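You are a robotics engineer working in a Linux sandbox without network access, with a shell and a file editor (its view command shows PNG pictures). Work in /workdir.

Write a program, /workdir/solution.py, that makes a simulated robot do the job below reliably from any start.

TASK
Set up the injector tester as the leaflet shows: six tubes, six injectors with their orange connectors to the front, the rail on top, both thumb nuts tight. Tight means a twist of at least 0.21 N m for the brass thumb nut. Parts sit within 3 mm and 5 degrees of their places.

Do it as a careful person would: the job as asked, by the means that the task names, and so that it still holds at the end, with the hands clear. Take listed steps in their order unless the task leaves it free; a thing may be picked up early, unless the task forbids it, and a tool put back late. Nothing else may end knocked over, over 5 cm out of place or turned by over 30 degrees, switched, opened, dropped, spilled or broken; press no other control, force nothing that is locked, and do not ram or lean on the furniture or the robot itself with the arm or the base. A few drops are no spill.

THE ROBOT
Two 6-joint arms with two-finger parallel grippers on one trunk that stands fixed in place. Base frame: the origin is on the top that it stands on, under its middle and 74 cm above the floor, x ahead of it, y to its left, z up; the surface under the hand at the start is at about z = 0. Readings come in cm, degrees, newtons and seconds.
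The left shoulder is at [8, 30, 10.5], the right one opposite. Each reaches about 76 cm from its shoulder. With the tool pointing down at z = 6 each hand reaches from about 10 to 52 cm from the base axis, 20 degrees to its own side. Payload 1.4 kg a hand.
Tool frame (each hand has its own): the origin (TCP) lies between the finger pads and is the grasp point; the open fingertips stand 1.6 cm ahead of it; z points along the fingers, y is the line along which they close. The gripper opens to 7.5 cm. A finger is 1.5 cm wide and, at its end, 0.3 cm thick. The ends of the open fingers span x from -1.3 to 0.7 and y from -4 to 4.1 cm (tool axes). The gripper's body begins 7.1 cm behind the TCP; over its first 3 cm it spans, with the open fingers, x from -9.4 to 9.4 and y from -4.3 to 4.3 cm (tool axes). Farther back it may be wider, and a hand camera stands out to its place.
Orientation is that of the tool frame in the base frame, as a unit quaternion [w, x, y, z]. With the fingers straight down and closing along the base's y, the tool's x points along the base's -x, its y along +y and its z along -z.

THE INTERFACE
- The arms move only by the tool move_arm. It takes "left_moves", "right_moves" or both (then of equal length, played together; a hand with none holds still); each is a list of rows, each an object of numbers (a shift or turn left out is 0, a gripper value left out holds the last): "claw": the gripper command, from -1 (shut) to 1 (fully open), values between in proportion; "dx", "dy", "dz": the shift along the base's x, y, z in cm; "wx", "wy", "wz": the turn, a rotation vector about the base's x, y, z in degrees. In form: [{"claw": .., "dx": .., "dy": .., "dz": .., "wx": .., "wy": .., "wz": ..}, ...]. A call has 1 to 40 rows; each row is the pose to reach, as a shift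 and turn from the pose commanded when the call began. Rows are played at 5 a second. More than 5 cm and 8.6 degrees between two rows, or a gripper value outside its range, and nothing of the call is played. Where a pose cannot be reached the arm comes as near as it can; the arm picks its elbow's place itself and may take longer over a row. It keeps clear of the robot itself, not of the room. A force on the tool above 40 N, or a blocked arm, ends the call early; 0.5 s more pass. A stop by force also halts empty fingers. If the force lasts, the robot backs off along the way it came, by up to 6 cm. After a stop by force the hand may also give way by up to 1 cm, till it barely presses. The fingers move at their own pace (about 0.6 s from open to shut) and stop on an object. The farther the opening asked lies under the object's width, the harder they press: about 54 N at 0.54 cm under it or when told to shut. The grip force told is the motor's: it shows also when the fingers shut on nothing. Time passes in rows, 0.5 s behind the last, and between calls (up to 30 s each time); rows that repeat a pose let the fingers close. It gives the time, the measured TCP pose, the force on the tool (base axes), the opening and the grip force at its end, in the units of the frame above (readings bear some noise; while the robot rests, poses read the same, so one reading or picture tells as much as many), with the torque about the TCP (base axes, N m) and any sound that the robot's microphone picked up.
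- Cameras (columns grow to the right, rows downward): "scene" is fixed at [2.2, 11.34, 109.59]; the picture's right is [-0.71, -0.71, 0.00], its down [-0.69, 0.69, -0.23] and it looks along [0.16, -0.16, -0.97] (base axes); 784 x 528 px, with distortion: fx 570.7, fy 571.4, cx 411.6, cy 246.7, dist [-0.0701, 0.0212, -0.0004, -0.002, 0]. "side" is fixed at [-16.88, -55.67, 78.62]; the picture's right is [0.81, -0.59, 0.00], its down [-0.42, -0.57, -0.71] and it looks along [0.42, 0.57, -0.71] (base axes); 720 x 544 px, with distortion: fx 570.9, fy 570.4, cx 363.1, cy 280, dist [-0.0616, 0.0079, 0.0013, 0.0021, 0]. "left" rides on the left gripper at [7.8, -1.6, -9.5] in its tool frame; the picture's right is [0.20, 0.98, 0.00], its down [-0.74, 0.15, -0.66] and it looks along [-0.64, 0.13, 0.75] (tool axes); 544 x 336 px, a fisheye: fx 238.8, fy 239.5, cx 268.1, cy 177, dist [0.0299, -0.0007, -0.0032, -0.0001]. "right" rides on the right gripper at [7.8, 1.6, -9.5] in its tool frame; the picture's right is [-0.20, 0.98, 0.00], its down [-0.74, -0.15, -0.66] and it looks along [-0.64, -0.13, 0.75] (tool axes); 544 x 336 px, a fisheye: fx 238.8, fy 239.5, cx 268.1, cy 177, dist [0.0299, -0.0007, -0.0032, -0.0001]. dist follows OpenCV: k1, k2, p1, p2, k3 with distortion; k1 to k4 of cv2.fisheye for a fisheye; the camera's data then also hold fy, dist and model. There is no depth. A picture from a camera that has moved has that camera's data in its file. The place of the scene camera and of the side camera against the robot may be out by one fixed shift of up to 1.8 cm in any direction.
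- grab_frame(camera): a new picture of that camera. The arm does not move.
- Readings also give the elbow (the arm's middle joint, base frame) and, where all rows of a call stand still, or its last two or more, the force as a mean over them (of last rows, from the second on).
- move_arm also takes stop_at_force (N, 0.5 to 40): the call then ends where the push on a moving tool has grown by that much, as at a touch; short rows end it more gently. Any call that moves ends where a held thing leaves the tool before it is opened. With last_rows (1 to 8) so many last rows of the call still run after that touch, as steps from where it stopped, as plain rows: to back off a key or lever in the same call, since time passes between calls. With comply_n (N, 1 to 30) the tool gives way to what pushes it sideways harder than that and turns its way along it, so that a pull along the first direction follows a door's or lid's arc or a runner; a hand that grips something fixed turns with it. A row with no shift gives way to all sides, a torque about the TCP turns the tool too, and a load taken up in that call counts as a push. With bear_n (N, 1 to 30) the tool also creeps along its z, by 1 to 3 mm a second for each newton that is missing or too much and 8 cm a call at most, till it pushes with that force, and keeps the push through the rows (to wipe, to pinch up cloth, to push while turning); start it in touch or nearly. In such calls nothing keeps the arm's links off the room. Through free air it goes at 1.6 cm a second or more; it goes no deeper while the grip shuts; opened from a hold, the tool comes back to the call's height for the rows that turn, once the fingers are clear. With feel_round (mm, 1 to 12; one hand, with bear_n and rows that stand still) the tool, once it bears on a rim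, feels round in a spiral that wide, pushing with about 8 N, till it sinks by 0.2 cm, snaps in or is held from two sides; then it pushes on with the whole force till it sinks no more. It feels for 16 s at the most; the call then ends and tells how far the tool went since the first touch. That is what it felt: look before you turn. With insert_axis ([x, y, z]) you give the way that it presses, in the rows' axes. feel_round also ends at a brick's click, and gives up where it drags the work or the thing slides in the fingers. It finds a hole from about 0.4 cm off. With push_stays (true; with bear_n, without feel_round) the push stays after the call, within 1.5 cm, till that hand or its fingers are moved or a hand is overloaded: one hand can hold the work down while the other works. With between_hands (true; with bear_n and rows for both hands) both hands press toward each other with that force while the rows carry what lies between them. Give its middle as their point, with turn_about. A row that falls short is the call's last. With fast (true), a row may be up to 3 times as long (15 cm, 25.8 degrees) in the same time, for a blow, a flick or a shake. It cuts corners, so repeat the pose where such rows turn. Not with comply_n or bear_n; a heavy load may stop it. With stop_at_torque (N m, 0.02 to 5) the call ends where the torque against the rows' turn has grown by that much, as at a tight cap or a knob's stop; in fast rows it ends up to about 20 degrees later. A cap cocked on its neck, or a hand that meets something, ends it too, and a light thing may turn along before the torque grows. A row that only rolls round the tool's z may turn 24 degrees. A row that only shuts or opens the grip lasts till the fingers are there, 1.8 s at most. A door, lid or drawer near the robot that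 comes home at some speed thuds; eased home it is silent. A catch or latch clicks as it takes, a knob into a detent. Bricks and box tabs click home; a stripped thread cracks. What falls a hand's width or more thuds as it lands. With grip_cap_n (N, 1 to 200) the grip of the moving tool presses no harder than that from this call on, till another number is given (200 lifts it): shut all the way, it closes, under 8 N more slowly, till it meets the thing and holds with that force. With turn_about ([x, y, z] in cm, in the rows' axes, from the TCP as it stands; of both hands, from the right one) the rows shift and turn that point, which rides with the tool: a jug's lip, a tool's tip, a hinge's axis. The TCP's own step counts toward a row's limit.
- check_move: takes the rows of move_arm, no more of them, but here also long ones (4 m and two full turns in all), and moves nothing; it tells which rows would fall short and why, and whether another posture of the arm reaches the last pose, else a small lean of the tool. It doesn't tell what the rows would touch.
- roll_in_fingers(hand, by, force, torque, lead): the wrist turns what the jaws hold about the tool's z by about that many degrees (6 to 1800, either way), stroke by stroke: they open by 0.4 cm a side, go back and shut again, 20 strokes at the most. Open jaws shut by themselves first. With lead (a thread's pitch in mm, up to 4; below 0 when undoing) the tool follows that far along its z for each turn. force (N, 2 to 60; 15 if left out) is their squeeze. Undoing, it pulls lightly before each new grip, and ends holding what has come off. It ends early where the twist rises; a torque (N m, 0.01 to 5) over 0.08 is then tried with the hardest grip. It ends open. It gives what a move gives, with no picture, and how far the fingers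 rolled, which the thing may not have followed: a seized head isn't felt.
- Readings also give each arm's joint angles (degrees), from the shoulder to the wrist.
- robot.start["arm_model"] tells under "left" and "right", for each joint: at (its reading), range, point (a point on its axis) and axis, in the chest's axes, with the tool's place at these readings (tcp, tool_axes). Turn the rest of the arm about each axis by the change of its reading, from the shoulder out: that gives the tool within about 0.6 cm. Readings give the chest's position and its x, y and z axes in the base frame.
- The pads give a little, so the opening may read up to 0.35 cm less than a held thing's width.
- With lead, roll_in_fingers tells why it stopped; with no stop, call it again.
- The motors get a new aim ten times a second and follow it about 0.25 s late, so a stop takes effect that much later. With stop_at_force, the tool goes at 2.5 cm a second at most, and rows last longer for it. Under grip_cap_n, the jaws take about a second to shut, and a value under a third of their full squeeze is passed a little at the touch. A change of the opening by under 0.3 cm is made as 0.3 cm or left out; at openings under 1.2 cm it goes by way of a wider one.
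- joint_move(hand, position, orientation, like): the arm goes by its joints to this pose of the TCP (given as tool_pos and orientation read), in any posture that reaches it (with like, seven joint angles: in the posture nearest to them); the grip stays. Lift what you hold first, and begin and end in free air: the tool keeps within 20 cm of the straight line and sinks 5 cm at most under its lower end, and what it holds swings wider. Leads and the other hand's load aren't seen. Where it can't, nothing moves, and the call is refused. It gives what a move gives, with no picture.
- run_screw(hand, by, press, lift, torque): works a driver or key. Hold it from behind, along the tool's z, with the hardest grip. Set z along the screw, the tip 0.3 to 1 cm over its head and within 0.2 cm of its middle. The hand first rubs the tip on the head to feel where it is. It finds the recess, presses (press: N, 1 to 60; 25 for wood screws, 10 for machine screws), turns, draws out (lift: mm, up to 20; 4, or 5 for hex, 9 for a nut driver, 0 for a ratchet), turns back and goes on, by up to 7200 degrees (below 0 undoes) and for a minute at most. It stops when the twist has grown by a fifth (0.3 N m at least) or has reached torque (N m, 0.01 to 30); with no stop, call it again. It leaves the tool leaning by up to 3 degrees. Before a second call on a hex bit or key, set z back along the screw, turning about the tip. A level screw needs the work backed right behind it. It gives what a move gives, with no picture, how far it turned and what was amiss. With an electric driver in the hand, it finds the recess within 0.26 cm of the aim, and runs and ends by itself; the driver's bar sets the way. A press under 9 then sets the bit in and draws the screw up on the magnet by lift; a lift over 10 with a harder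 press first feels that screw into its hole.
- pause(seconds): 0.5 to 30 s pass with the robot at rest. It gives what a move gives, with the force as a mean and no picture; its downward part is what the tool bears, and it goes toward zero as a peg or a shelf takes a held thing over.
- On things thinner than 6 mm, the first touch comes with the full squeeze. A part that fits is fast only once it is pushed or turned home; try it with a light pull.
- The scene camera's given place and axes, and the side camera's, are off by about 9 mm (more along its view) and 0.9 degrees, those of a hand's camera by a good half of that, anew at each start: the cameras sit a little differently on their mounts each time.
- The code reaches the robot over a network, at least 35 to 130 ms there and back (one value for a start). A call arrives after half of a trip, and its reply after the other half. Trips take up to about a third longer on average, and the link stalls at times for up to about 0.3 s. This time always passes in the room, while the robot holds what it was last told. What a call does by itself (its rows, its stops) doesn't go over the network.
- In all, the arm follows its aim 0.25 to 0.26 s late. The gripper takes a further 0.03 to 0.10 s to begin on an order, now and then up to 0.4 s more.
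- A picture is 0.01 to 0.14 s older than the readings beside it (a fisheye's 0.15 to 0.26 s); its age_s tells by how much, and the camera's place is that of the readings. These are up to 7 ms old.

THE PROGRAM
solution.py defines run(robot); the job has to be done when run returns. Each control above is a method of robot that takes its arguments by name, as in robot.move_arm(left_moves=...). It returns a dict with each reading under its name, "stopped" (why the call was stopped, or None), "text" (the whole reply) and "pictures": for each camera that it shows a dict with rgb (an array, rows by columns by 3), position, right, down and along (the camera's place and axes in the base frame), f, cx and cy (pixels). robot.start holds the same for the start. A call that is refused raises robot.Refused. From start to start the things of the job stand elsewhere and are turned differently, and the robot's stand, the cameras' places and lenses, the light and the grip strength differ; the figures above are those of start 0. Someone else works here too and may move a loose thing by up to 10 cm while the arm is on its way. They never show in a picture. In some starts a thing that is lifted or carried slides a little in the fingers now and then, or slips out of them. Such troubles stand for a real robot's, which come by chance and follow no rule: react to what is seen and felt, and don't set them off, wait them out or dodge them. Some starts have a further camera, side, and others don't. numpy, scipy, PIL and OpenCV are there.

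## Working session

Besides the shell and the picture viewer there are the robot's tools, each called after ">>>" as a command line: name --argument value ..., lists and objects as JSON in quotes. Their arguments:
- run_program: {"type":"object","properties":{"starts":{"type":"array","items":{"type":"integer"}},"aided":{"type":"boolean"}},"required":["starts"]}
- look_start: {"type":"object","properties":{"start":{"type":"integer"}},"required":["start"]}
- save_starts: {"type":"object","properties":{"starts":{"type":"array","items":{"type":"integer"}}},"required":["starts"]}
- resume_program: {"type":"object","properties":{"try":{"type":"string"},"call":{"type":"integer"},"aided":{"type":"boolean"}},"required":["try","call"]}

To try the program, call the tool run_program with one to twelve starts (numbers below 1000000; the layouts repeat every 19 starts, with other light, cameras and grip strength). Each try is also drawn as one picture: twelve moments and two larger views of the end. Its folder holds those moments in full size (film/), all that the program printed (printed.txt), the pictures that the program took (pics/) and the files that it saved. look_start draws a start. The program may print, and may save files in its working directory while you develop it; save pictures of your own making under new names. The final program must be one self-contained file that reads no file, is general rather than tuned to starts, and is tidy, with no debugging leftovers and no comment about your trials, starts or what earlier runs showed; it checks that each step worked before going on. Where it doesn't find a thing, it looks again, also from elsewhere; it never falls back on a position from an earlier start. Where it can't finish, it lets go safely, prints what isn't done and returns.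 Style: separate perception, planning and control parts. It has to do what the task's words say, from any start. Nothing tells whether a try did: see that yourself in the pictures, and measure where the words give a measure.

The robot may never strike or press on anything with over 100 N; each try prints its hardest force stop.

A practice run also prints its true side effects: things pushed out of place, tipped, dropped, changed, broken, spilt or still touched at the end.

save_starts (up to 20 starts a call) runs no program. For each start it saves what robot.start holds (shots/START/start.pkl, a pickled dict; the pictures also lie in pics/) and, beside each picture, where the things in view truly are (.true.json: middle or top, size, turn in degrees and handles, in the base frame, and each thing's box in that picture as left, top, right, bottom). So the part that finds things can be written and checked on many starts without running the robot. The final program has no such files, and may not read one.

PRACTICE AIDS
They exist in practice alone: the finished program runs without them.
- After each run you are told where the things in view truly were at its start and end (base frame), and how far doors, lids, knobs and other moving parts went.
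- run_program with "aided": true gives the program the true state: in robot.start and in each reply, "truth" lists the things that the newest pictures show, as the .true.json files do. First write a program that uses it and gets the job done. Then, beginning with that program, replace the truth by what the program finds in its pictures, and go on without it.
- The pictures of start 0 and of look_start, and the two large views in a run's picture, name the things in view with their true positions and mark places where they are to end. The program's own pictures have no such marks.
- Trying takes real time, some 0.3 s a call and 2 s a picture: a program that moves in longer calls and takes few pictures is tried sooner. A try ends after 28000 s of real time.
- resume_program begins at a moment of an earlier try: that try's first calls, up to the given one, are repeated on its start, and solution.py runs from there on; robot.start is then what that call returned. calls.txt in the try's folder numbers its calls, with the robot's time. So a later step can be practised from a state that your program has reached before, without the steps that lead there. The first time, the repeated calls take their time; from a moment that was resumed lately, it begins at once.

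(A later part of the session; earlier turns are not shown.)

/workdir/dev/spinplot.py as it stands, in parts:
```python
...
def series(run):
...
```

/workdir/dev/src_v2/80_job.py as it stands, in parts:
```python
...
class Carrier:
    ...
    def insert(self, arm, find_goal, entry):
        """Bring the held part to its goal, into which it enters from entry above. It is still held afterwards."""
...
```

```bash
cd /workdir; cat dev/src/00_head.py dev/src/70_arm.py dev/src/62_grasp.py
```

```text
"""Sets up the injector tester: six tubes, six injectors, the rail and two thumb nuts.

The file has four parts:
  geometry    rigid poses, the arms' kinematics and the shapes of the things
  perception  finding things in pictures, and calibrating the arms against the stand
  planning    choice of arm, grasp and free paths
  control     moving the arms, and the steps of the job with their checks

Lengths are in cm, forces in N, and angles in radians unless a name says otherwise.
A pose is a 4 x 4 matrix; a twist is a shift and a rotation vector in a pose's own axes.
"""
import collections
import contextlib
import functools
import itertools

import cv2
import numpy as np
from scipy.linalg import block_diag
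from scipy.spatial.distance import cdist
from scipy.spatial.transform import Rotation

DEG = np.pi / 180
HANDS = ("left", "right")
SIDE = {"left": 1, "right": -1}
UP = np.array([0.0, 0.0, 1.0])


# ======================================================================================
# Geometry: poses
# ======================================================================================

def rot_x(a):
    c, s = np.cos(a), np.sin(a)
    return np.array([[1, 0, 0], [0, c, -s], [0, s, c]])


def rot_y(a):
    c, s = np.cos(a), np.sin(a)
    return np.array([[c, 0, s], [0, 1, 0], [-s, 0, c]])


def rot_z(a):
    c, s = np.cos(a), np.sin(a)
    return np.array([[c, -s, 0], [s, c, 0], [0, 0, 1]])


def make_pose(position=(0, 0, 0), rotation=None):
    pose = np.eye(4)
    pose[:3, 3] = position
    if rotation is not None:
        pose[:3, :3] = rotation
    return pose


def inverse(pose):
    back = pose[:3, :3].T
    return make_pose(-back @ pose[:3, 3], back)


def transform(pose, points):
    return np.asarray(points, float) @ pose[:3, :3].T + pose[:3, 3]


def shifted(pose, shift):
    return make_pose(pose[:3, 3] + shift, pose[:3, :3])


def from_twist(twist):
    return make_pose(twist[:3], cv2.Rodrigues(np.array(twist[3:], float))[0])


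def twist_between(start, end):
    step = inverse(start) @ end
    return np.r_[step[:3, 3], Rotation.from_matrix(step[:3, :3]).as_rotvec()]


def adjoint(pose):
    """Turns a twist in a pose's own axes into the same motion in the axes that the pose is given in."""
    turn = pose[:3, :3]
    return np.block([[turn, np.cross(pose[:3, 3], turn.T).T], [np.zeros((3, 3)), turn]])


def unit(vectors):
    return vectors / (np.linalg.norm(vectors, axis=-1, keepdims=True) + 1e-12)


def yaw_of(pose):
    return np.arctan2(pose[1, 0] - pose[0, 1], pose[0, 0] + pose[1, 1])


def tilt_of(pose):
    return np.arccos(np.clip(pose[2, 2], -1, 1))


def spread(shift, turn_deg):
    """Covariance of a twist from standard deviations (one for all axes, or one for each)."""
    return np.diag(np.r_[np.ones(3) * shift, np.ones(3) * turn_deg * DEG] ** 2 + 1e-10)


# ======================================================================================
# Control: the arms
# ======================================================================================

class Trouble(Exception):
    """A step did not work as planned."""


FULL_WIDTH = 7.5


class Load(Body):
    """A part in the fingers; its pose is given in the tool frame."""

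    def __init__(self, hold, pose):
        super().__init__(hold.kind.shape, between_pads(pose), spread(0.1, 1))
        self.kind, self.hand, self.grip = hold.kind, hold.hand, hold.grip

    @property
    def hold(self):
        return Hold(self.kind, self.hand, self.grip, inverse(self.pose))


class Arm:
    """One arm: its readings, its true pose by the calibration, and its moves."""

    def __init__(self, rig, hand):
        self.rig, self.hand = rig, hand
        self.mount = camera_mount(hand)
        self.trim = np.eye(4)
        self.load = None

    def reading(self, name):
        return np.array(self.rig.readings[f"{self.hand}_{name}"], float)

    @property
    def reported(self):
        """The tool's pose as the motors tell it."""
        return make_pose(self.reading("tool_pos"),
                         Rotation.from_quat(np.roll(self.reading("orientation"), -1)).as_matrix())

    @property
    def joints(self):
        return solve_joints(self.hand, self.reported)

    @property
    def tool(self):
        """The tool's true pose: that of the calibration, trimmed by what the last picture from nearby showed."""
        return self.rig.calibration.tool(self.hand, self.joints) @ self.trim

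    @property
    def width(self):
        return float(self.reading("gripper_width"))

    @property
    def holds(self):
        """Whether the fingers still have their load between them."""
        return self.load is not None and self.width > 0.5

    @property
    def force(self):
        return self.reading("wrist_force")

    @property
    def twist(self):
        """Torque about the vertical on the tool, from the part of it that the big joints' friction leaves alone."""
        line = self.reported[:3, :3] @ WRIST_TO_TCP
        return float(self.reading("wrist_torque") @ line / line[2])

    def bodies(self, tool):
        """The gripper and its load at a tool pose."""
        gripper = Body(gripper_shape(self.hand, round(self.width, 1)), tool)
        return [gripper, Body(self.load.shape, tool @ self.load.pose)] if self.load else [gripper]

    def play(self, rows, **options):
        """One call of move_arm. Returns why it stopped early, or None."""
        self.rig.readings = self.rig.call("move_arm", **{f"{self.hand}_moves": rows}, **options)
        return self.rig.readings["stopped"]

    def aim(self, tool):
        """The pose that the motors have to report for the tool to truly be at a pose."""
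        return arm_chain(self.hand, self.rig.calibration.joints(self.hand, tool @ inverse(self.trim)))[2]

    def rows(self, aims):
        """Rows that lead from the reported pose through the aims."""
        start = self.reported
        steps = [np.r_[aim[:3, 3] - start[:3, 3], start[:3, :3] @ twist_between(start, aim)[3:] / DEG]
                 for aim in aims]
        return [dict(zip(("dx", "dy", "dz", "wx", "wy", "wz"), step.tolist())) for step in steps]

    def follow(self, poses, **options):
        """Lead the tool through poses and let it come to rest. Returns why it stopped early, or None."""
        aims = [self.reported]
        for pose in poses:
            aims += straight(aims[-1], self.aim(pose), 3.0, 8.2)
        aims = aims[1:]
        while aims:
            now, aims = straight(self.reported, aims[0], 4.5, 8.0) + aims[1:36], aims[36:]
            stopped = self.play(self.rows(now if aims else now + now[-1:]), **options)
            miss = twist_between(self.reported, now[-1])
            if stopped or np.linalg.norm(miss[:3]) > 2.0 or np.linalg.norm(miss[3:]) > 6 * DEG:
                return stopped or "the arm fell short"
        return None

    def move(self, poses):
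        """Lead the tool through free poses."""
        stopped = self.follow(poses)
        if stopped:
            raise Trouble(f"the {self.hand} arm stopped: {stopped}")

    def move_to(self, pose):
        self.move(straight(self.tool, pose))

    def feel_upward(self):
        """Rise a little by touch, and get off the ends of the joints."""
        joints = self.rig.calibration.joints(self.hand, shifted(self.tool, 2 * UP))
        joints = np.clip(joints, JOINT_RANGE[:, 0] + 5 * DEG, JOINT_RANGE[:, 1] - 5 * DEG)
        self.follow(straight(self.tool, self.rig.calibration.tool(self.hand, joints)), stop_at_force=15)

    def creep(self, tool, sink=0.0, **options):
        """Take most of a short way to a pose, as the joints overshoot it when they break loose, and sink further."""
        near = self.tool @ from_twist(0.7 * twist_between(self.tool, tool))
        return self.follow(straight(self.tool, shifted(near, -sink * UP), 0.4), **options)

    def settle(self, tool, shift, turn=1.5 * DEG):
        """Creep toward a near pose until the tool is within a shift and a turn of it, or leans on something."""
        least = np.inf
        for _ in range(4):
            miss = (tool[:3, 3] - self.tool[:3, 3]) * [1, 1, 0.6]
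            least = min(least, distance := np.linalg.norm(miss))
            near = distance < shift and np.linalg.norm(twist_between(self.tool, tool)[3:]) < turn
            if near or distance > least + 0.3 or self.force @ unit(miss) < -13:
                break
            stopped = self.creep(tool)
            if stopped:
                raise Trouble(f"the {self.hand} arm stopped: {stopped}")

    def open(self, width=FULL_WIDTH, **options):
        self.play([{"claw": float(np.clip(2 * width / FULL_WIDTH - 1, -1, 1))}] * 2, **options)


class Rig:
    """The robot: its two arms, their calibration and its cameras."""

    def __init__(self, robot):
        self.robot, self.readings = robot, robot.start
        self.calibration = Calibration()
        self.arms = {hand: Arm(self, hand) for hand in HANDS}
        self.balances = collections.defaultdict(ColourBalance)

    def other(self, arm):
        return next(other for other in self.arms.values() if other is not arm)

    def call(self, control, **arguments):
        try:
            return getattr(self.robot, control)(**arguments)
        except self.robot.Refused as refusal:
            raise Trouble(f"{control} was refused: {refusal}") from refusal

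    def picture(self, camera, pose=None):
        """A new picture with balanced colours; pose is where the camera truly is, if that is known."""
        picture = Picture(self.call("grab_frame", camera=camera)["pictures"][camera])
        if pose is not None:
            picture.pose = pose
        self.balances[camera].apply(picture, self.calibration.stand[1, 3])
        return picture

    def space(self, arm, obstacles, width=None, load=None):
        """The room that an arm has beside the other one."""
        other = self.other(arm)
        return Space(arm.hand, self.calibration, obstacles + other.bodies(other.tool),
                     berth(other.hand, other.joints, other.tool),
                     arm.width if width is None else width, load)


# ======================================================================================
# Planning: viewpoints and grasps
# ======================================================================================

def heading_from(hand, point):
    way = point - arm_base(hand)
    return np.arctan2(way[1], way[0])


def viewpoints(space, point, distances, slopes_deg, lowest, seed, count=60):
    """Free tool poses whose camera sees a point from a range of distances and of angles from the vertical."""
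    random, poses = np.random.default_rng(seed), []
    for _ in range(100 * count):
        aside = DEG * random.uniform(12, 35)
        tool = tool_pose(point, heading_from(space.hand, point) + DEG * random.uniform(-80, 80),
                         DEG * random.uniform(*slopes_deg) - aside, DEG * random.uniform(-20, 20))
        eye = random.uniform(*distances) * np.array([np.sin(aside), 0, -np.cos(aside)])
        tool = tool @ make_pose(eye - camera_mount(space.hand)[:3, 3])
        if space.slack(tool) > 5 and space.lowest(tool) > lowest and space.gap(tool) > 2.9:
            poses.append(tool)
            if len(poses) == count:
                break
    return poses


def broadside_merit(picture, stand, screens):
    """How well a picture from a planned place would show the whole stand from its long side."""
    across = np.linalg.norm(np.cross(unit(picture.pose[:3, 3] - stand.position), stand.pose[:3, 1]))
    return Outline(picture, [stand], screens, stand.pose).share ** 2 * across


def near_view_merit(picture, body, screens, earlier=None):
    """How well a picture from a planned place would show a body, and from another side than an earlier one did.

    A part in the stand should be seen from its front.
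    """
    middle = body.surface.mean(0)
    to_eye = picture.pose[:3, 3] - middle
    frontal = 1.3 - unit(to_eye)[0] if body.position[2] > 9 else 1.0
    fresh = np.linalg.norm(np.cross(unit(to_eye), unit(earlier.pose[:3, 3] - middle))) if earlier else 1.0
    return Outline(picture, [body], screens, body.pose).share ** 2 * frontal * fresh / np.linalg.norm(to_eye)


def side_view_merit(picture, part, screens, other_eye):
    """How well a picture from a planned place would show a part, beside one that is taken from other_eye.

    The stand should show below the part, and the plain bench behind it.
    """
    eye = picture.pose[:3, 3]
    ray = unit(part.position - eye)
    across = np.cross(ray, unit(part.position - other_eye))[2]
    below = picture.shows(picture.pixels(part.position - on_axis(3, 6, 9, 12, 15)))
    plain = 1.0 if ray[2] < -0.72 * abs(ray[0]) else 0.35
    return (Outline(picture, [part], screens, part.pose).share ** 2 * abs(across) * below.mean() * plain
            / np.linalg.norm(part.surface - eye, axis=1).max())


class Grip:
    """A place at which a part is held, and what it costs to use it.

    The point at height on the z axis of a frame in the part lies depth ahead of the TCP, where the part is width
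    wide. There the part may rock by about rock degrees between the pads.
    """

    def __init__(self, height, depth, width, tilts, headings=range(-180, 180, 10), cost=0.0, rock=0.3, frame=UPRIGHT):
        self.height, self.depth, self.width, self.cost, self.rock = height, depth, width, cost, rock
        self.tilts, self.headings, self.frame = np.arange(tilts[0], tilts[1] + 1, 7.5), headings, frame

    def is_felt(self, opening):
        """Whether shut fingers with this opening have the part between them."""
        return -0.4 < opening - self.width < 0.2

    def tool(self, heading, tilt):
        """The tool's pose in the part's frame."""
        return self.frame @ tool_pose(self.height * UP, heading, tilt) @ make_pose([0, 0, -self.depth])


NUT_RIM = Grip(1.39, 0.7, 2.78, (-45, 180))
GRIPS = {TUBES: [Grip(9.1, 0.3, 3.0, (-60, 120)), Grip(5.0, 0.4, 3.0, (-120, 120), cost=6),
                 *[Grip(height, 1.05, 3.0, (-150, 150), cost=10) for height in (9.1, 5.0, 1.2)]],
         INJECTORS: [Grip(4.2, 0.7, 1.88, (-60, 60), (-180, -170, -10, 0, 10, 170)),
                     Grip(6.25, 0.95, 1.38, (-105, 105), cost=5, rock=1.0),
                     Grip(2.2, 0.95, 1.86, (-120, 120), cost=12),
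                     Grip(6.25, 1.2, 1.38, (-135, 135), (-97, -83, 83, 97), cost=9, rock=1.0),
                     Grip(2.2, 1.2, 1.86, (-135, 135), (-97, -83, 83, 97), cost=13)],
         RAILS: [Grip(3.5, 0.9, 1.4, (-45, 90), range(-70, 71, 10), rock=1.0),
                 Grip(1.6, 0.3, 2.54, (-45, 60), (-90, 90), cost=2),
                 *[Grip(0.5, 0.3, 2.54, (-30, 45), (-90, 90), cost=6, frame=make_pose([0, y, 1.27], rot_y(-np.pi / 2)))
                   for y in (2.2, -2.2)]],
         NUTS: [NUT_RIM, Grip(1.05, 1.15, 2.78, (-172.5, 180), cost=8), Grip(0.8, 1.0, 2.78, (120, 240), cost=6)]}
SYMMETRY_DEG = {TUBES: 10, INJECTORS: 360, RAILS: 180, NUTS: 10}


class Hold:
    """One way for a hand to hold a part: a tool pose in the part's frame, and those that its symmetry makes alike."""

    def __init__(self, kind, hand, grip, tool, cost=0.0):
        self.kind, self.hand, self.grip, self.cost = kind, hand, grip, cost
        self.tools = turns(tool, SYMMETRY_DEG[kind], 0, 359)

    def fits(self):
        """Whether the part is clear of the hand, but for the pads."""
        points = transform(inverse(self.tools[0]), surface_points(self.kind.shape))
        balls = HAND_BALLS[self.hand]
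        return (cdist(points, balls[:, :3]) > balls[:, 3]).all() and all(
            Body(gripper_shape(self.hand, round(self.grip.width + play, 1)), np.eye(4)).distance(points).min() > 0
            for play in (0.1, 0.8, 1.5))


@functools.lru_cache(maxsize=None)
def holds_of(kind):
    """All holds for a kind. In the cheap ones the tool is steep and the camera sees the part's side and front."""
    holds = []
    for hand, grip in itertools.product(HANDS, GRIPS[kind]):
        for heading, tilt in itertools.product(grip.headings, grip.tilts):
            if -SYMMETRY_DEG[kind] <= 2 * heading < SYMMETRY_DEG[kind]:
                cost = grip.cost + min((tilt / 30) ** 2, 6) + 6 * (tilt < 0) + (kind is INJECTORS) * (heading / 64) ** 2
                holds.append(Hold(kind, hand, grip, grip.tool(heading * DEG, tilt * DEG), cost))
    return sorted(filter(Hold.fits, holds), key=lambda hold: hold.cost)


class Stroke:
    """How one hand turns a nut: tilted, and clockwise about the stud through some headings.

    The wrist cannot point the tool straight down as high as the nuts sit, so it cannot simply roll.
    """

    def __init__(self, hand, tilt, headings):
        self.hand, self.tilt, self.headings = hand, tilt, headings
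        self.angle = headings[0] - headings[-1]
        self.merit = self.angle - 1.2 * tilt

    def tools(self, nut):
        """The tool's poses from the stroke's start to its end."""
        return [nut @ NUT_RIM.tool(heading, self.tilt) for heading in self.headings]


def plan_strokes(space, highest, lowest):
    """The free strokes of one arm for a nut on its way between two poses."""
    for tilt in DEG * np.arange(24, 49, 6):
        def is_free(heading):
            tools = [nut @ NUT_RIM.tool(heading, tilt) for nut in (highest, lowest)]
            return all(space.slack(tool) > 4 and space.gap(tool) > 0.1 and space.gap(shifted(tool, 0.8 * UP)) > 0.8
                       for tool in tools)

        for free, run in itertools.groupby(DEG * np.arange(176, -180, -4), is_free):
            headings = np.array(list(run))
            if free and len(headings) > 8:
                yield Stroke(space.hand, tilt, headings)


# Tool poses in an injector's frame with the fingertips beside its connector. The flatter ones get farther
# under the rail.
PINCHES = [tool_pose([x, 0, z], 0, tilt * DEG) @ make_pose([0, 0, -1.6])
           for tilt, x, z in ((75, -1.2, 3.9), (67, -1.35, 3.9), (60, -1.55, 3.9), (52, -1.75, 3.8),
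                              (45, -2.0, 3.7), (41, -2.1, 3.65), (37, -2.3, 3.6))]
PINCH_BACK = make_pose([0, 0, -2.5])
PINCH_WIDTH = 4.0
CONNECTOR_REACH = 2.5


def plan_pinch(spaces, injector):
    """The best hand and pinch for the connector of an injector at a pose, or None."""
    for pinch in PINCHES:
        tool = injector @ pinch
        free = [space for space in spaces if all(space.slack(pose) > 3 and space.gap(pose) > 0.15
                                                 for pose in (tool, tool @ PINCH_BACK))]
        if free:
            return max(free, key=lambda space: space.slack(tool)).hand, pinch
    return None


def plan_sweep(pinch, turn):
    """Tool poses in an injector's frame on which a fingertip goes beside a far turned connector and rolls it back."""
    deep = pinch @ make_pose([0, 0, 0.5])
    depth, inside, outside = -transform(deep, FINGER_SECTIONS[0, 0])[0], CONNECTOR_REACH - 0.6, CONNECTOR_REACH + 0.3
    angles = np.linspace(np.arccos(depth / inside), 24 * DEG, 10)
    path = [(depth, outside), *inside * np.c_[np.cos(angles), np.sin(angles)]]
    return [shifted(deep, [depth - front, np.sign(turn) * (PINCH_WIDTH / 2 - aside), 0]) for front, aside in path]
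```

>>> resume_program --try "041_start408" --call 1012 --aided true

```text
start 408: the program ran to its end; ended at 2584 s after 454 calls; force stops 0; side effects: none; picture: runs/047_start408/film.png
truly, at the start (base frame, cm): measuring tube middle [23.6, 47.7, 5.0], turned 67.0 degrees; fuel injector middle [19.7, -4.9, 4.0], turned -93.0 degrees; measuring tube middle [17.3, 57.4, 5.0], turned -103.0 degrees; fuel injector middle [19.4, -9.9, 4.0], turned -93.0 degrees; measuring tube middle [25.4, 57.7, 5.0], turned -148.0 degrees; fuel injector middle [19.1, -14.9, 4.0], turned -93.0 degrees; measuring tube middle [33.1, 49.9, 5.0], turned -101.0 degrees; fuel injector middle [26.2, -5.3, 4.0], turned -93.0 degrees; measuring tube middle [42.9, 56.5, 5.0], turned -1.0 degrees; fuel injector middle [25.9, -10.3, 4.0], turned -93.0 degrees; measuring tube middle [37.1, 65.2, 5.0], turned -85.0 degrees; fuel injector middle [25.6, -15.2, 4.0], turned -93.0 degrees; red fuel rail middle [46.8, 20.9, 2.1], turned -108.0 degrees; brass thumb nut middle [42.2, 51.4, 1.0], turned -125.0 degrees; brass thumb nut middle [40.2, -2.5, 1.0], turned -78.0 degrees; injector holder middle [23.2, -10.1, 1.1], turned -93.0 degrees
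truly, at the end (base frame, cm): measuring tube middle [31.5, 18.1, 7.0], turned -136.0 degrees; fuel injector middle [30.8, 31.9, 13.8], turned -90.0 degrees; measuring tube middle [31.5, 36.5, 7.0], turned -127.0 degrees; fuel injector middle [30.8, 13.5, 13.8], turned -90.0 degrees; measuring tube middle [31.5, 31.9, 7.0], turned 101.0 degrees; fuel injector middle [30.8, 17.8, 13.8], turned -59.0 degrees; measuring tube middle [31.5, 13.5, 7.0], turned -162.0 degrees; fuel injector middle [31.1, 36.0, 13.8], turned -36.0 degrees; measuring tube middle [31.6, 27.3, 7.0], turned -101.0 degrees; fuel injector middle [30.8, 27.3, 13.8], turned -91.0 degrees; measuring tube middle [31.5, 22.7, 7.0], turned -176.0 degrees; fuel injector middle [30.7, 22.7, 13.8], turned -88.0 degrees; red fuel rail middle [31.5, 25.0, 18.0], turned -90.0 degrees; brass thumb nut middle [31.5, 9.8, 19.5], turned -59.0 degrees; brass thumb nut middle [31.5, 40.2, 19.5], turned -60.0 degrees
Not done: the connectors [1, 5] are not straight to the front.
[0] TROUBLE turned {3} [454] calls 454 real 1223.72 in calls 1131.56
```

```bash
cd /workdir; grep -h "SPIN\|SHUT\|SWE\|TROUBLE\|slack\|twists\|bear\|stroke" runs/047_start408/notes.txt | sed 's/\[\[.*//' | cut -c1-200; cat dev/spinplot.py
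```

```text
[0] TROUBLE turned {3}
[0] stroke 0 left 30.00 [ 84. -36.]
[9] slack -0.21 ([31.5, 40.2, 19.6], -23.0, 0, [18.6, 20.5])
[12] stroke 1 left 30.00 [  24. -100.]
[20] slack -0.50 ([31.5, 9.8, 19.5], -60.0, 0, [18.6, 20.5])
[24] slack -0.55 ([31.5, 9.8, 19.5], -59.0, 0, [18.6, 20.5])
[27] stroke 0 left 30.00 [ 84. -36.]
[35] slack -0.17 ([31.5, 40.2, 19.6], 24.0, 0, [18.6, 20.5])
[38] stroke 1 left 30.00 [  24. -100.]
[46] slack -0.41 ([31.5, 9.8, 19.5], -58.0, 0, [18.6, 20.5])
[51] slack -0.22 ([31.5, 9.8, 19.6], 0.0, 0, [18.6, 20.5])
[54] stroke 0 left 30.00 [ 84. -36.]
[62] slack -0.07 ([31.5, 40.2, 19.6], 72.0, 0, [18.6, 20.5])
[65] stroke 1 left 30.00 [  24. -100.]
[73] slack -0.10 ([31.5, 9.8, 19.6], 101.0, 0, [18.6, 20.5])
[77] slack -0.20 ([31.5, 9.8, 19.6], -156.0, 0, [18.7, 20.6])
[83] SPIN 3 73.00 0.72 true 64.00 
[87] SWEEP 73.00 [0.8 0.3 1.6] [ 0.05 -0.01  0.06  0.16  0.09 -0.21] 120.00
[88] SWEPT [-1.7 -2.8  1.8] [-0.43 -0.56 -0.09  1.27 -0.7  -1.05]
[90] SPIN 3 68.31 0.77 true 59.00 
[93] SWEEP 68.31 [-1.  -0.8  0.6] [ 0.01  0.06  0.05  0.02 -0.22 -0.3 ] 120.00
[94] SWEPT [-1.9 -2.5  2.4] [-0.46 -0.69  0.02  1.89 -0.71 -1.21]
[96] SPIN 3 50.42 0.76 true 54.00 
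[99] SWEEP 50.42 [0.8 0.5 1.3] [-0.02  0.01  0.   -0.09 -0.18 -0.23] 120.00
[100] SWEPT [ 0.1 -1.4  1.3] [-0.19 -0.38  0.05  0.76  0.02 -0.68]
[102] SPIN 3 11.01 0.73 true 12.00 
[105] SHUT 1.41 [-0.9  1.2 -0.1] [ 0.04  0.    0.01 -0.04  0.05  0.11] 120.00
[108] SPIN 3 2.21 0.73 true 2.00 
[108] stroke 1 left 30.00 [  24. -100.]
[115] bear 0.08  ([31.5, 9.8, 19.6], 86.0, 0, [18.6, 20.5])
[119] bear 0.25  ([31.5, 9.8, 19.5], -32.0, 0, [18.6, 20.5])
[123] bear -0.07 stopped in row 3 (left hand): the torque grew by the amount asked; the commanded pose is now the measured one ([31.5, 9.8, 19.5], -38.0, 0, [18.6, 20.5])
[138] twists 0.02 [0.   0.21 0.07 0.31 0.51 0.61] ([31.5, 9.8, 19.5], -55.0, 0, [18.6, 20.5])
[147] twists 0.02 [0.   0.35 0.46 0.22 0.15 0.58] ([31.5, 9.8, 19.5], -56.0, 0, [18.6, 20.5])
[156] twists 0.02 [0.   0.29 0.54 0.34 0.16 0.45] ([31.5, 9.8, 19.5], -58.0, 0, [18.6, 20.5])
[165] twists 0.02 [0.   0.24 0.48 0.35 0.17 0.51] ([31.5, 9.8, 19.5], -58.0, 0, [18.6, 20.5])
[168] stroke 0 left 30.00 [ 84. -36.]
[175] bear -0.13 stopped in row 14 (left hand): the torque grew by the amount asked; the commanded pose is now the measured one ([31.5, 40.2, 19.5], -35.0, 0, [18.6, 20.5])
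[190] twists 0.03 [0.   0.05 0.23 0.38 0.47 0.6 ] ([31.5, 40.2, 19.5], -56.0, 0, [18.6, 20.5])
[199] twists 0.03 [0.   0.33 0.47 0.3  0.19 0.54] ([31.5, 40.2, 19.5], -56.0, 0, [18.6, 20.5])
[211] twists 0.03 [0.   0.25 0.4  0.29 0.17 0.53 0.43 0.26 0.25 0.59] ([31.5, 40.2, 19.5], -58.0, 0, [18.6, 20.5])
[221] twists 0.03 [0.   0.21 0.49 0.29 0.13 0.42 0.52] ([31.5, 40.2, 19.5], -58.0, 0, [18.6, 20.5])
[230] twists 0.03 [0.   0.28 0.55 0.34 0.1  0.48] ([31.5, 40.2, 19.5], -59.0, 0, [18.6, 20.5])
[236] SPIN 0 66.17 0.79 true 57.00 
[239] SWEEP 66.17 [-0.2  1.3  0.4] [ 0.05 -0.08  0.02  0.12 -0.    0.23] 120.00
[240] SWEPT [ 0.3 -4.1  0.7] [-0.03 -0.78  0.11  2.33 -0.44 -1.71]
[242] SPIN 0 55.36 0.77 true 56.00 
[244] SWEEP 55.36 [-1.   1.5  1.7] [ 0.07 -0.    0.08 -0.14  0.12  0.02] 120.00
[245] SWEPT [-0.3 -3.1 -0.4] [-0.04 -0.81  0.03  2.12 -0.58 -1.83]
[247] SPIN 0 49.73 0.74 true 56.00 
[249] SWEEP 49.73 [-0.3  1.3  1.9] [ 0.09 -0.03  0.06 -0.06 -0.2  -0.36] 120.00
[250] SWEPT [-0.6 -3.8 -3. ] [ 0.3  -0.65  0.06  1.52  0.46 -1.39]
[252] SPIN 0 61.83 0.81 true 55.00 
[255] SWEEP 61.83 [0.  2.4 2.7] [ 0.03 -0.01 -0.   -0.08  0.19  0.01] 120.00
[256] SWEPT [ 0.8 -4.5 -0.7] [ 0.03 -0.79  0.11  2.05 -0.33 -1.61]
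[258] SPIN 0 52.49 0.78 true 54.00 
[262] SWEEP 52.49 [-0.2  1.1  0.6] [-0.03  0.   -0.01 -0.08 -0.12 -0.01] 120.00
[263] SWEPT [-0.9 -4.1 -1.1] [ 0.04 -0.69  0.13  2.05 -0.4  -1.64]
[265] SPIN 0 50.23 0.75 true 54.00 
[268] SWEEP 50.23 [0.9 0.5 0.5] [-0.08  0.03  0.01  0.22 -0.07  0.23] 120.00
[269] SWEPT [-0.8 -3.4 -0.8] [ 0.18 -0.71  0.06  1.71 -0.21 -1.81]
[271] SPIN 0 53.42 0.75 true 54.00 
[274] SPIN 1 -0.29 0.72 true 0.00 
[276] SHUT 1.41 [ 1.2 -0.5  2.2] [-0.    0.03 -0.    0.08 -0.47 -0.46] 128.00
[279] SPIN 1 0.24 0.72 true 0.00 
[282] SPIN 2 -2.05 0.78 true -3.00 
[285] SHUT 1.41 [-0.4 -1.2  2.1] [ 0.03  0.01  0.04 -0.21 -0.06  0.08] 120.00
[288] SPIN 2 0.01 0.82 true -1.00 
[291] SPIN 3 2.79 0.72 true 2.00 
[294] SHUT 1.41 [-0.1 -0.9  0.6] [ 0.05  0.03  0.02 -0.07  0.16 -0.26] 120.00
[297] SPIN 3 2.24 0.71 true 2.00 
[300] SPIN 4 31.83 0.81 true 33.00 
[302] SWEEP 31.83 [-0.4 -0.8  2.1] [-0.04  0.05  0.01 -0.14 -0.31  0.05] 113.00
[303] SWEPT [-2.  -3.   2.2] [-0.13 -0.68 -0.01  1.53 -0.21 -1.66]
[305] SPIN 4 31.18 0.82 true 33.00 
[307] SWEEP 31.18 [-0.8 -2.6  1.9] [-0.13 -0.05 -0.03 -0.1  -0.31 -0.64] 113.00
[308] SWEPT [-2.4 -3.   1.2] [-0.19 -0.6   0.01  1.48  0.04 -0.91]
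[310] SPIN 4 30.57 0.86 true 32.00 
[313] SWEEP 30.57 [ 0.2 -3.2  2.8] [-0.04 -0.03  0.   -0.06 -0.49 -0.25] 113.00
[314] SWEPT [-2.2 -2.4  1.7] [-0.18 -0.57  0.    1.98  0.02 -1.26]
[316] SPIN 4 30.04 0.85 true 32.00 
[318] SWEEP 30.04 [ 0.8  0.2 -3.3] [ 0.06 -0.03  0.05 -0.11  0.07 -0.02] 113.00
[319] SWEPT [-2.6 -2.4  2.4] [-0.27 -0.57 -0.06  1.48  0.   -1.26]
[321] SPIN 4 29.42 0.83 true 31.00 
[324] SWEEP 29.42 [-0.8 -1.5  1.6] [-0.04 -0.01  0.03 -0.03 -0.17 -0.28] 113.00
[325] SWEPT [-1.1 -3.2  1.7] [-0.19 -0.57  0.02  1.62 -0.41 -1.42]
[327] SPIN 4 29.31 0.88 true 31.00 
[330] SWEEP 29.31 [-0.3 -0.6  1.1] [ 0.09  0.01  0.01 -0.08 -0.16 -0.29] 113.00
[331] SWEPT [-1.2 -1.5  1.4] [-0.23 -0.58 -0.07  1.52 -0.14 -0.7 ]
[333] SPIN 4 28.80 0.82 true 31.00 
[336] SPIN 5 0.37 0.73 true 0.00 
[338] SHUT 1.39 [-0.5 -1.5  2. ] [ 0.02  0.    0.02 -0.23 -0.22 -0.32] 105.00
[341] SPIN 5 0.75 0.70 true 0.00 
[341] stroke 1 left 30.00 [  24. -100.]
[359] twists 0.01 [0.   0.27 0.5  0.4  0.14 0.48] ([31.5, 9.8, 19.5], -58.0, 0, [18.6, 20.5])
[369] twists 0.01 [0.   0.32 0.55 0.41 0.19 0.44] ([31.5, 9.8, 19.5], -59.0, 0, [18.6, 20.5])
[378] twists 0.01 [0.   0.31 0.57 0.4  0.16 0.46] ([31.5, 9.8, 19.5], -59.0, 0, [18.6, 20.5])
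[381] stroke 0 left 30.00 [ 84. -40.]
[400] twists 0.03 [0.   0.22 0.55 0.31 0.13 0.43 0.53] ([31.5, 40.2, 19.5], -59.0, 0, [18.6, 20.5])
[409] twists 0.03 [0.   0.22 0.55 0.32 0.2  0.47] ([31.5, 40.2, 19.5], -59.0, 0, [18.6, 20.5])
[420] twists 0.03 [0.   0.17 0.59 0.38 0.17 0.35 0.55] ([31.5, 40.2, 19.5], -60.0, 0, [18.6, 20.5])
[430] twists 0.03 [0.   0.11 0.51 0.43 0.2  0.43 0.57] ([31.5, 40.2, 19.5], -60.0, 0, [18.6, 20.5])
[436] SPIN 0 51.86 0.77 true 54.00 
[439] SPIN 1 -0.11 0.69 true 0.00 
[442] SPIN 2 -0.29 0.72 true -1.00 
[445] SPIN 3 2.29 0.72 true 2.00 
[448] SPIN 4 28.94 0.79 true 31.00 
[451] SPIN 5 0.46 0.74 true 0.00 
import pickle,sys,numpy as np,cv2
def series(run):
    L=pickle.load(open(f'/workdir/runs/{run}/log.pkl','rb'));rows=[];mid=None
    for i,(name,kw,r,dt) in enumerate(L):
        T=r.get('truth') or []
        rail=[t for t in T if 'rail' in t['name'] and t['centre'][2]>17]
        if rail: mid=rail[0]['centre'][1]
        y=[np.nan]*8
        if mid is not None:
            for t in T:
                if t['name']=='fuel injector' and t['centre'][2]>13:
                    a=np.radians(t['yaw']+90);k=int(round(2.5-(t['centre'][1]+.75*np.sin(a)-mid)/4.6))
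                    if 0<=k<6: y[k]=t['yaw']+90
                if 'nut' in t['name'] and t['centre'][2]>19: y[6+(t['centre'][1]<mid)]=t['yaw']
        rows.append([i,r.get('time_s',np.nan),dt,r.get('left_gripper_width',np.nan),r.get('right_gripper_width',np.nan),*y])
    return np.array(rows,float)
if __name__=='__main__':
    R=series(sys.argv[1]);lo,hi=int(sys.argv[2]),int(sys.argv[3]);R=R[lo:hi]
    t=R[:,1].copy()
    for i in range(len(t)):
        if np.isnan(t[i]): t[i]=t[i-1] if i else np.nanmin(t)
    W=1800;im=np.full((760,W,3),255,np.uint8);X=((t-t[0])/(t[-1]-t[0])*(W-60)+40).astype(int)
    C=[(0,0,255),(0,140,255),(0,160,0),(255,0,0),(200,0,200),(0,0,0),(0,0,200),(200,100,0)]
    for v in range(-20,101,20): cv2.line(im,(40,400-3*v),(W,400-3*v),(220,220,220));cv2.putText(im,str(v),(2,404-3*v),0,.4,(0,0,0))
    for k in range(8):
        for x,v in zip(X,R[:,5+k]):
            if not np.isnan(v): cv2.circle(im,(x,int(400-3*v) if k<6 else int(620-v*.6)),2,C[k],-1)
    for i in range(0,len(R),max(10,len(R)//300*10)): cv2.putText(im,str(int(R[i,0])),(X[i]-10,750),0,.4,(0,0,0));cv2.line(im,(X[i],730),(X[i],740),(0,0,0))
    dts=np.diff(t,prepend=t[0])
    for x,a,b in zip(X,R[:,2],dts):
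        if b>.5: cv2.circle(im,(x,int(90-15*min(a/b,5.5))),1,(90,90,90),-1)
    cv2.imwrite('/workdir/v/a.png',im)
```

```bash
cd /workdir/dev; python3 spinplot.py 047_start408 0 240; python3 - <<'E'
import sys;sys.path.insert(0,'/workdir/dev')
from spinplot import series
import numpy as np
R=series('047_start408');np.set_printoptions(linewidth=200,suppress=True,precision=1)
for r in R[:200]: print(int(r[0]),r[1],round(r[3],1),r[5:])
E
```

```text
0 1820.7 4.4 [  3.   1.  -2.  64.   1.   0. -70. -60.]
1 1829.9 4.4 [  3.   1.  -2.  64.   1.   0. -70. -60.]
2 1831.1 4.4 [  3.   1.  -2.  64.   1.   0. -70. -60.]
3 1832.1 4.4 [  3.   1.  -2.  64.   1.   0. -70. -60.]
4 nan nan [  3.   1.  -2.  64.   1.   0. -70. -60.]
5 1833.8 4.4 [  3.   1.  -2.  64.   1.   0. -70. -60.]
6 1835.2 4.4 [  3.   1.  -2.  64.   1.   0. -70. -60.]
7 1836.4 2.7 [  3.   1.  -2.  64.   1.   0. -70. -60.]
8 1838.7 2.7 [  3.   1.  -2.  64.   1.   0. -24. -60.]
9 1840.0 4.4 [  3.   1.  -2.  64.   1.   0. -23. -60.]
10 1843.1 4.4 [  3.   1.  -2.  64.   1.   0. -23. -60.]
11 nan nan [  3.   1.  -2.  64.   1.   0. -23. -60.]
12 1845.0 4.4 [  3.   1.  -2.  64.   1.   0. -23. -60.]
13 1852.8 4.4 [  3.   1.  -2.  64.   1.   0. -23. -60.]
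14 1853.8 4.4 [  3.   1.  -2.  64.   1.   0. -23. -60.]
15 nan nan [  3.   1.  -2.  64.   1.   0. -23. -60.]
16 1855.5 4.4 [  3.   1.  -2.  64.   1.   0. -23. -60.]
17 1858.0 4.4 [  3.   1.  -2.  64.   1.   0. -23. -60.]
18 1859.2 2.7 [  3.   1.  -2.  64.   1.   0. -23. -60.]
19 1862.8 2.7 [  3.   1.  -2.  64.   1.   0. -23. -60.]
20 1864.0 4.4 [  3.   1.  -2.  64.   1.   0. -23. -60.]
21 1868.4 4.4 [  3.   1.  -2.  64.   1.   0. -23. -60.]
22 1869.6 2.7 [  3.   1.  -2.  64.   1.   0. -23. -60.]
23 1873.2 2.7 [  3.   1.  -2.  64.   1.   0. -23. -59.]
24 1874.4 4.4 [  3.   1.  -2.  64.   1.   0. -23. -59.]
25 1877.4 4.4 [  3.   1.  -2.  64.   1.   0. -23. -59.]
26 nan nan [  3.   1.  -2.  64.   1.   0. -23. -59.]
27 1879.4 4.4 [  3.   1.  -2.  64.   1.   0. -23. -59.]
28 1887.0 4.4 [  3.   1.  -2.  64.   1.   0. -23. -59.]
29 1888.0 4.4 [  3.   1.  -2.  64.   1.   0. -23. -59.]
30 nan nan [  3.   1.  -2.  64.   1.   0. -23. -59.]
31 1889.7 4.4 [  3.   1.  -2.  64.   1.   0. -23. -59.]
32 1891.1 4.4 [  3.   1.  -2.  64.   1.   0. -23. -59.]
33 1892.3 2.7 [  3.   1.  -2.  64.   1.   0. -23. -59.]
34 1894.5 2.7 [  3.   1.  -2.  64.   1.   0.  24. -59.]
35 1895.7 4.4 [  3.   1.  -2.  64.   1.   0.  24. -59.]
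36 1898.7 4.4 [  3.   1.  -2.  64.   1.   0.  24. -59.]
37 nan nan [  3.   1.  -2.  64.   1.   0.  24. -59.]
38 1900.7 4.4 [  3.   1.  -2.  64.   1.   0.  24. -59.]
39 1908.8 4.4 [  3.   1.  -2.  64.   1.   0.  24. -59.]
40 1909.8 4.4 [  3.   1.  -2.  64.   1.   0.  24. -59.]
41 nan nan [  3.   1.  -2.  64.   1.   0.  24. -59.]
42 1911.5 4.4 [  3.   1.  -2.  64.   1.   0.  24. -59.]
43 1913.9 4.4 [  3.   1.  -2.  64.   1.   0.  24. -59.]
44 1915.7 2.7 [  3.   1.  -2.  64.   1.   0.  24. -59.]
45 1919.2 2.7 [  3.   1.  -2.  64.   1.   0.  24. -58.]
46 1920.5 4.4 [  3.   1.  -2.  64.   1.   0.  24. -58.]
47 1924.9 4.4 [  3.   1.  -2.  64.   1.   0.  24. -58.]
48 1925.9 4.4 [  3.   1.  -2.  64.   1.   0.  24. -58.]
49 1927.1 2.7 [  3.   1.  -2.  64.   1.   0.  24. -58.]
50 1930.7 2.7 [ 3.  1. -2. 64.  1.  0. 24.  0.]
51 1931.9 4.4 [ 3.  1. -2. 64.  1.  0. 24.  0.]
52 1934.9 4.4 [ 3.  1. -2. 64.  1.  0. 24.  0.]
53 nan nan [ 3.  1. -2. 64.  1.  0. 24.  0.]
54 1937.0 4.4 [ 3.  1. -2. 64.  1.  0. 24.  0.]
55 1944.8 4.4 [ 3.  1. -2. 64.  1.  0. 24.  0.]
56 1945.8 4.4 [ 3.  1. -2. 64.  1.  0. 24.  0.]
57 nan nan [ 3.  1. -2. 64.  1.  0. 24.  0.]
58 1947.6 4.4 [ 3.  1. -2. 64.  1.  0. 24.  0.]
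59 1949.0 4.4 [ 3.  1. -2. 64.  1.  0. 24.  0.]
60 1950.2 2.7 [ 3.  1. -2. 64.  1.  0. 24.  0.]
61 1952.4 2.7 [ 3.  1. -2. 64.  1.  0. 72.  0.]
62 1953.6 4.4 [ 3.  1. -2. 64.  1.  0. 72.  0.]
63 1956.7 4.4 [ 3.  1. -2. 64.  1.  0. 72.  0.]
64 nan nan [ 3.  1. -2. 64.  1.  0. 72.  0.]
65 1958.7 4.4 [ 3.  1. -2. 64.  1.  0. 72.  0.]
66 1967.1 4.4 [ 3.  1. -2. 64.  1.  0. 72.  0.]
67 1968.1 4.4 [ 3.  1. -2. 64.  1.  0. 72.  0.]
68 nan nan [ 3.  1. -2. 64.  1.  0. 72.  0.]
69 1970.0 4.4 [ 3.  1. -2. 64.  1.  0. 72.  0.]
70 1972.4 4.4 [ 3.  1. -2. 64.  1.  0. 72.  0.]
71 1973.6 2.7 [ 3.  1. -2. 64.  1.  0. 72.  0.]
72 1977.2 2.7 [  5.   1.  -2.  64.   4.   0.  72. 101.]
73 1978.4 4.4 [  5.   1.  -2.  64.   4.   0.  72. 101.]
74 1982.8 4.4 [  9.   1.  -2.  64.   4.   0.  72. 101.]
75 1984.0 2.7 [  9.   1.  -2.  64.   4.   0.  72. 102.]
76 1987.6 2.7 [  11.    1.   -2.   64.    5.    0.   72. -156.]
77 1988.8 4.4 [  11.    1.   -2.   64.    8.    0.   72. -156.]
78 1991.9 4.4 [  11.    0.   -2.   64.    8.    0.   72. -156.]
79 nan nan [  11.    0.   -2.   64.    8.    0.   72. -156.]
80 1994.0 4.4 [  11.    0.   -2.   64.    8.    0.   72. -156.]
81 1999.5 4.4 [  11.    0.   -2.   64.    8.    0.   72. -156.]
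82 2000.5 4.0 [  11.    0.   -2.   64.    8.    0.   72. -156.]
83 nan nan [  11.    0.   -2.   64.    8.    0.   72. -156.]
84 2003.1 4.0 [  11.    0.   -2.   64.    8.    0.   72. -156.]
85 2004.3 4.0 [  11.    0.   -2.   64.    8.    0.   72. -156.]
86 2005.3 4.0 [  11.    0.   -2.   63.   10.    0.   72. -156.]
87 2006.4 4.0 [  11.    0.   -2.   62.   11.    0.   72. -156.]
88 2009.2 4.0 [  13.    0.   -2.   59.   12.    0.   72. -156.]
89 2010.4 4.0 [  15.    0.   -2.   59.   12.    0.   72. -156.]
90 nan nan [  15.    0.   -2.   59.   12.    0.   72. -156.]
91 2013.1 4.0 [  17.    0.   -2.   59.   16.    0.   72. -156.]
92 2014.3 4.0 [  18.    0.   -2.   59.   18.    0.   72. -156.]
93 2015.3 4.0 [  19.    0.   -2.   59.   20.    0.   72. -156.]
94 2018.1 4.0 [  20.    0.   -2.   55.   22.    0.   72. -156.]
95 2019.5 4.0 [  21.    0.   -2.   54.   25.    0.   72. -156.]
96 nan nan [  21.    0.   -2.   54.   25.    0.   72. -156.]
97 2022.1 4.0 [  24.    0.   -2.   54.   29.    0.   72. -156.]
98 2023.3 4.0 [  25.    0.   -2.   54.   31.    0.   72. -156.]
99 2024.3 4.0 [  27.    0.   -2.   54.   31.    0.   72. -156.]
100 2027.2 4.0 [  31.    0.   -2.   14.   33.    0.   72. -156.]
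101 2028.4 4.0 [  33.    0.   -2.   12.   33.    0.   72. -156.]
102 nan nan [  33.    0.   -2.   12.   33.    0.   72. -156.]
103 2031.1 4.0 [  35.    0.   -2.   12.   33.    0.   72. -156.]
104 2032.1 4.0 [  36.    0.   -2.   12.   33.    0.   72. -156.]
105 2033.3 1.4 [  37.    0.   -2.    2.   33.    0.   72. -156.]
106 2034.5 4.0 [  37.    0.   -3.    2.   33.    0.   72. -156.]
107 2035.7 4.0 [  38.    0.   -3.    2.   33.    0.   72. -156.]
108 nan nan [  39.    0.   -3.    2.   33.    0.   72. -156.]
109 2044.4 4.0 [  44.    0.   -3.    2.   33.    0.   72. -156.]
110 2045.4 4.4 [  45.    0.   -3.    2.   33.    0.   72. -156.]
111 nan nan [  45.    0.   -3.    2.   33.    0.   72. -156.]
112 2047.1 4.4 [  45.    0.   -3.    2.   33.    0.   72. -156.]
113 2050.1 4.4 [  48.    0.   -3.    2.   33.    0.   72. -156.]
114 2051.3 2.7 [  49.    0.   -3.    2.   33.    0.   72. -156.]
115 2055.1 2.7 [53.  0. -3.  2. 33.  0. 72. 86.]
116 2056.3 4.4 [54.  0. -3.  2. 33.  0. 72. 86.]
117 2061.4 4.4 [57.  0. -3.  2. 33.  0. 72. 86.]
118 2063.1 2.7 [57.  0. -3.  2. 33.  0. 72. 85.]
119 2067.3 2.7 [ 57.   0.  -3.   2.  33.   0.  72. -32.]
120 2068.5 4.4 [ 57.   0.  -3.   2.  33.   0.  72. -32.]
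121 2073.5 4.4 [ 57.   0.  -3.   2.  33.   0.  72. -32.]
122 2074.7 2.7 [ 57.   0.  -3.   2.  33.   0.  72. -32.]
123 2076.1 2.7 [ 57.   0.  -3.   2.  33.   0.  72. -38.]
124 2077.3 4.4 [ 57.   0.  -3.   2.  33.   0.  72. -38.]
125 2078.7 4.4 [ 57.   0.  -3.   2.  33.   0.  72. -38.]
126 2079.7 4.4 [ 57.   0.  -3.   2.  33.   0.  72. -38.]
127 2080.9 4.4 [ 57.   0.  -3.   2.  33.   0.  72. -38.]
128 2081.9 4.4 [ 57.   0.  -3.   2.  33.   0.  72. -38.]
129 2083.1 4.4 [ 57.   0.  -3.   2.  33.   0.  72. -38.]
130 2084.2 4.4 [ 57.   0.  -3.   2.  33.   0.  72. -38.]
131 2086.4 4.4 [ 57.   0.  -3.   2.  33.   0.  72. -38.]
132 2088.3 2.7 [ 57.   0.  -3.   2.  33.   0.  72. -38.]
133 2089.3 2.7 [ 57.   0.  -3.   2.  33.   0.  72. -42.]
134 2090.5 2.7 [ 57.   0.  -3.   2.  33.   0.  72. -42.]
135 2091.5 2.7 [ 57.   0.  -3.   2.  33.   0.  72. -43.]
136 2092.7 2.7 [ 57.   0.  -3.   2.  33.   0.  72. -49.]
137 2093.9 2.7 [ 57.   0.  -3.   2.  33.   0.  72. -55.]
138 2095.1 4.4 [ 57.   0.  -3.   2.  33.   0.  72. -55.]
139 2097.6 4.4 [ 57.   0.  -3.   2.  33.   0.  72. -55.]
140 2098.6 4.4 [ 57.   0.  -3.   2.  33.   0.  72. -55.]
141 2099.7 2.7 [ 57.   0.  -3.   2.  33.   0.  72. -55.]
142 2100.7 2.7 [ 57.   0.  -3.   2.  33.   0.  72. -55.]
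143 2101.9 2.7 [ 57.   0.  -3.   2.  33.   0.  72. -56.]
144 2103.1 2.7 [ 57.   0.  -3.   2.  33.   0.  72. -56.]
145 2104.1 2.7 [ 57.   0.  -3.   2.  33.   0.  72. -56.]
146 2105.1 2.7 [ 57.   0.  -3.   2.  33.   0.  72. -56.]
147 2106.3 4.4 [ 57.   0.  -3.   2.  33.   0.  72. -56.]
148 2108.6 4.4 [ 57.   0.  -3.   2.  33.   0.  72. -56.]
149 2109.6 4.4 [ 57.   0.  -3.   2.  33.   0.  72. -56.]
150 2110.8 2.7 [ 57.   0.  -3.   2.  33.   0.  72. -56.]
151 2111.8 2.7 [ 57.   0.  -3.   2.  33.   0.  72. -56.]
152 2113.0 2.7 [ 57.   0.  -3.   2.  33.   0.  72. -58.]
153 2114.2 2.7 [ 57.   0.  -3.   2.  33.   0.  72. -58.]
154 2115.2 2.7 [ 57.   0.  -3.   2.  33.   0.  72. -58.]
155 2116.2 2.7 [ 57.   0.  -3.   2.  33.   0.  72. -58.]
156 2117.6 4.4 [ 57.   0.  -3.   2.  33.   0.  72. -58.]
157 2119.8 4.4 [ 57.   0.  -3.   2.  33.   0.  72. -58.]
158 2120.8 4.4 [ 57.   0.  -3.   2.  33.   0.  72. -58.]
159 2122.0 2.7 [ 57.   0.  -3.   2.  33.   0.  72. -58.]
160 2123.2 2.7 [ 57.   0.  -3.   2.  33.   0.  72. -58.]
161 2124.4 2.7 [ 57.   0.  -3.   2.  33.   0.  72. -58.]
162 2125.6 2.7 [ 57.   0.  -3.   2.  33.   0.  72. -58.]
163 2126.6 2.7 [ 57.   0.  -3.   2.  33.   0.  72. -58.]
164 2127.6 2.7 [ 57.   0.  -3.   2.  33.   0.  72. -58.]
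165 2129.0 4.4 [ 57.   0.  -3.   2.  33.   0.  72. -58.]
166 2130.8 4.4 [ 57.   0.  -3.   2.  33.   0.  72. -58.]
167 nan nan [ 57.   0.  -3.   2.  33.   0.  72. -58.]
168 2132.8 4.4 [ 57.   0.  -3.   2.  33.   0.  72. -58.]
169 2140.7 4.4 [ 57.   0.  -3.   2.  33.   0.  72. -58.]
170 2141.7 4.4 [ 57.   0.  -3.   2.  33.   0.  72. -58.]
171 nan nan [ 57.   0.  -3.   2.  33.   0.  72. -58.]
172 2143.6 4.4 [ 57.   0.  -3.   2.  33.   0.  72. -58.]
173 2146.6 4.4 [ 57.   0.  -3.   2.  33.   0.  72. -58.]
174 2147.8 2.7 [ 57.   0.  -3.   2.  33.   0.  72. -58.]
175 2154.0 2.7 [ 57.   0.  -3.   2.  33.   0. -35. -58.]
176 2155.2 4.4 [ 57.   0.  -3.   2.  33.   0. -35. -58.]
177 2159.8 4.4 [ 57.   0.  -3.   2.  33.   0. -35. -58.]
178 2161.0 4.4 [ 57.   0.  -3.   2.  33.   0. -35. -58.]
179 2162.2 4.4 [ 57.   0.  -3.   2.  33.   0. -35. -58.]
180 2163.2 4.4 [ 57.   0.  -3.   2.  33.   0. -35. -58.]
181 2164.5 4.4 [ 57.   0.  -3.   2.  33.   0. -35. -58.]
182 2165.5 4.4 [ 57.   0.  -3.   2.  33.   0. -35. -58.]
183 2167.7 4.4 [ 57.   0.  -3.   2.  33.   0. -35. -58.]
184 2168.9 2.7 [ 57.   0.  -3.   2.  33.   0. -35. -58.]
185 2169.9 2.7 [ 57.   0.  -3.   2.  33.   0. -35. -58.]
186 2171.1 2.7 [ 57.   0.  -3.   2.  33.   0. -38. -58.]
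187 2172.3 2.7 [ 57.   0.  -3.   2.  33.   0. -43. -58.]
188 2173.5 2.7 [ 57.   0.  -3.   2.  33.   0. -51. -58.]
189 2174.8 2.7 [ 57.   0.  -3.   2.  33.   0. -56. -58.]
190 2176.0 4.4 [ 57.   0.  -3.   2.  33.   0. -56. -58.]
191 2178.5 4.4 [ 57.   0.  -3.   2.  33.   0. -56. -58.]
192 2179.5 4.4 [ 57.   0.  -3.   2.  33.   0. -56. -58.]
193 2180.7 2.7 [ 57.   0.  -3.   2.  33.   0. -56. -58.]
194 2181.7 2.7 [ 57.   0.  -3.   2.  33.   0. -56. -58.]
195 2182.9 2.7 [ 57.   0.  -3.   2.  33.   0. -56. -58.]
196 2184.1 2.7 [ 57.   0.  -3.   2.  33.   0. -56. -58.]
197 2185.1 2.7 [ 57.   0.  -3.   2.  33.   0. -56. -58.]
198 2186.1 2.7 [ 57.   0.  -3.   2.  33.   0. -56. -58.]
199 2187.3 4.4 [ 57.   0.  -3.   2.  33.   0. -56. -58.]
```

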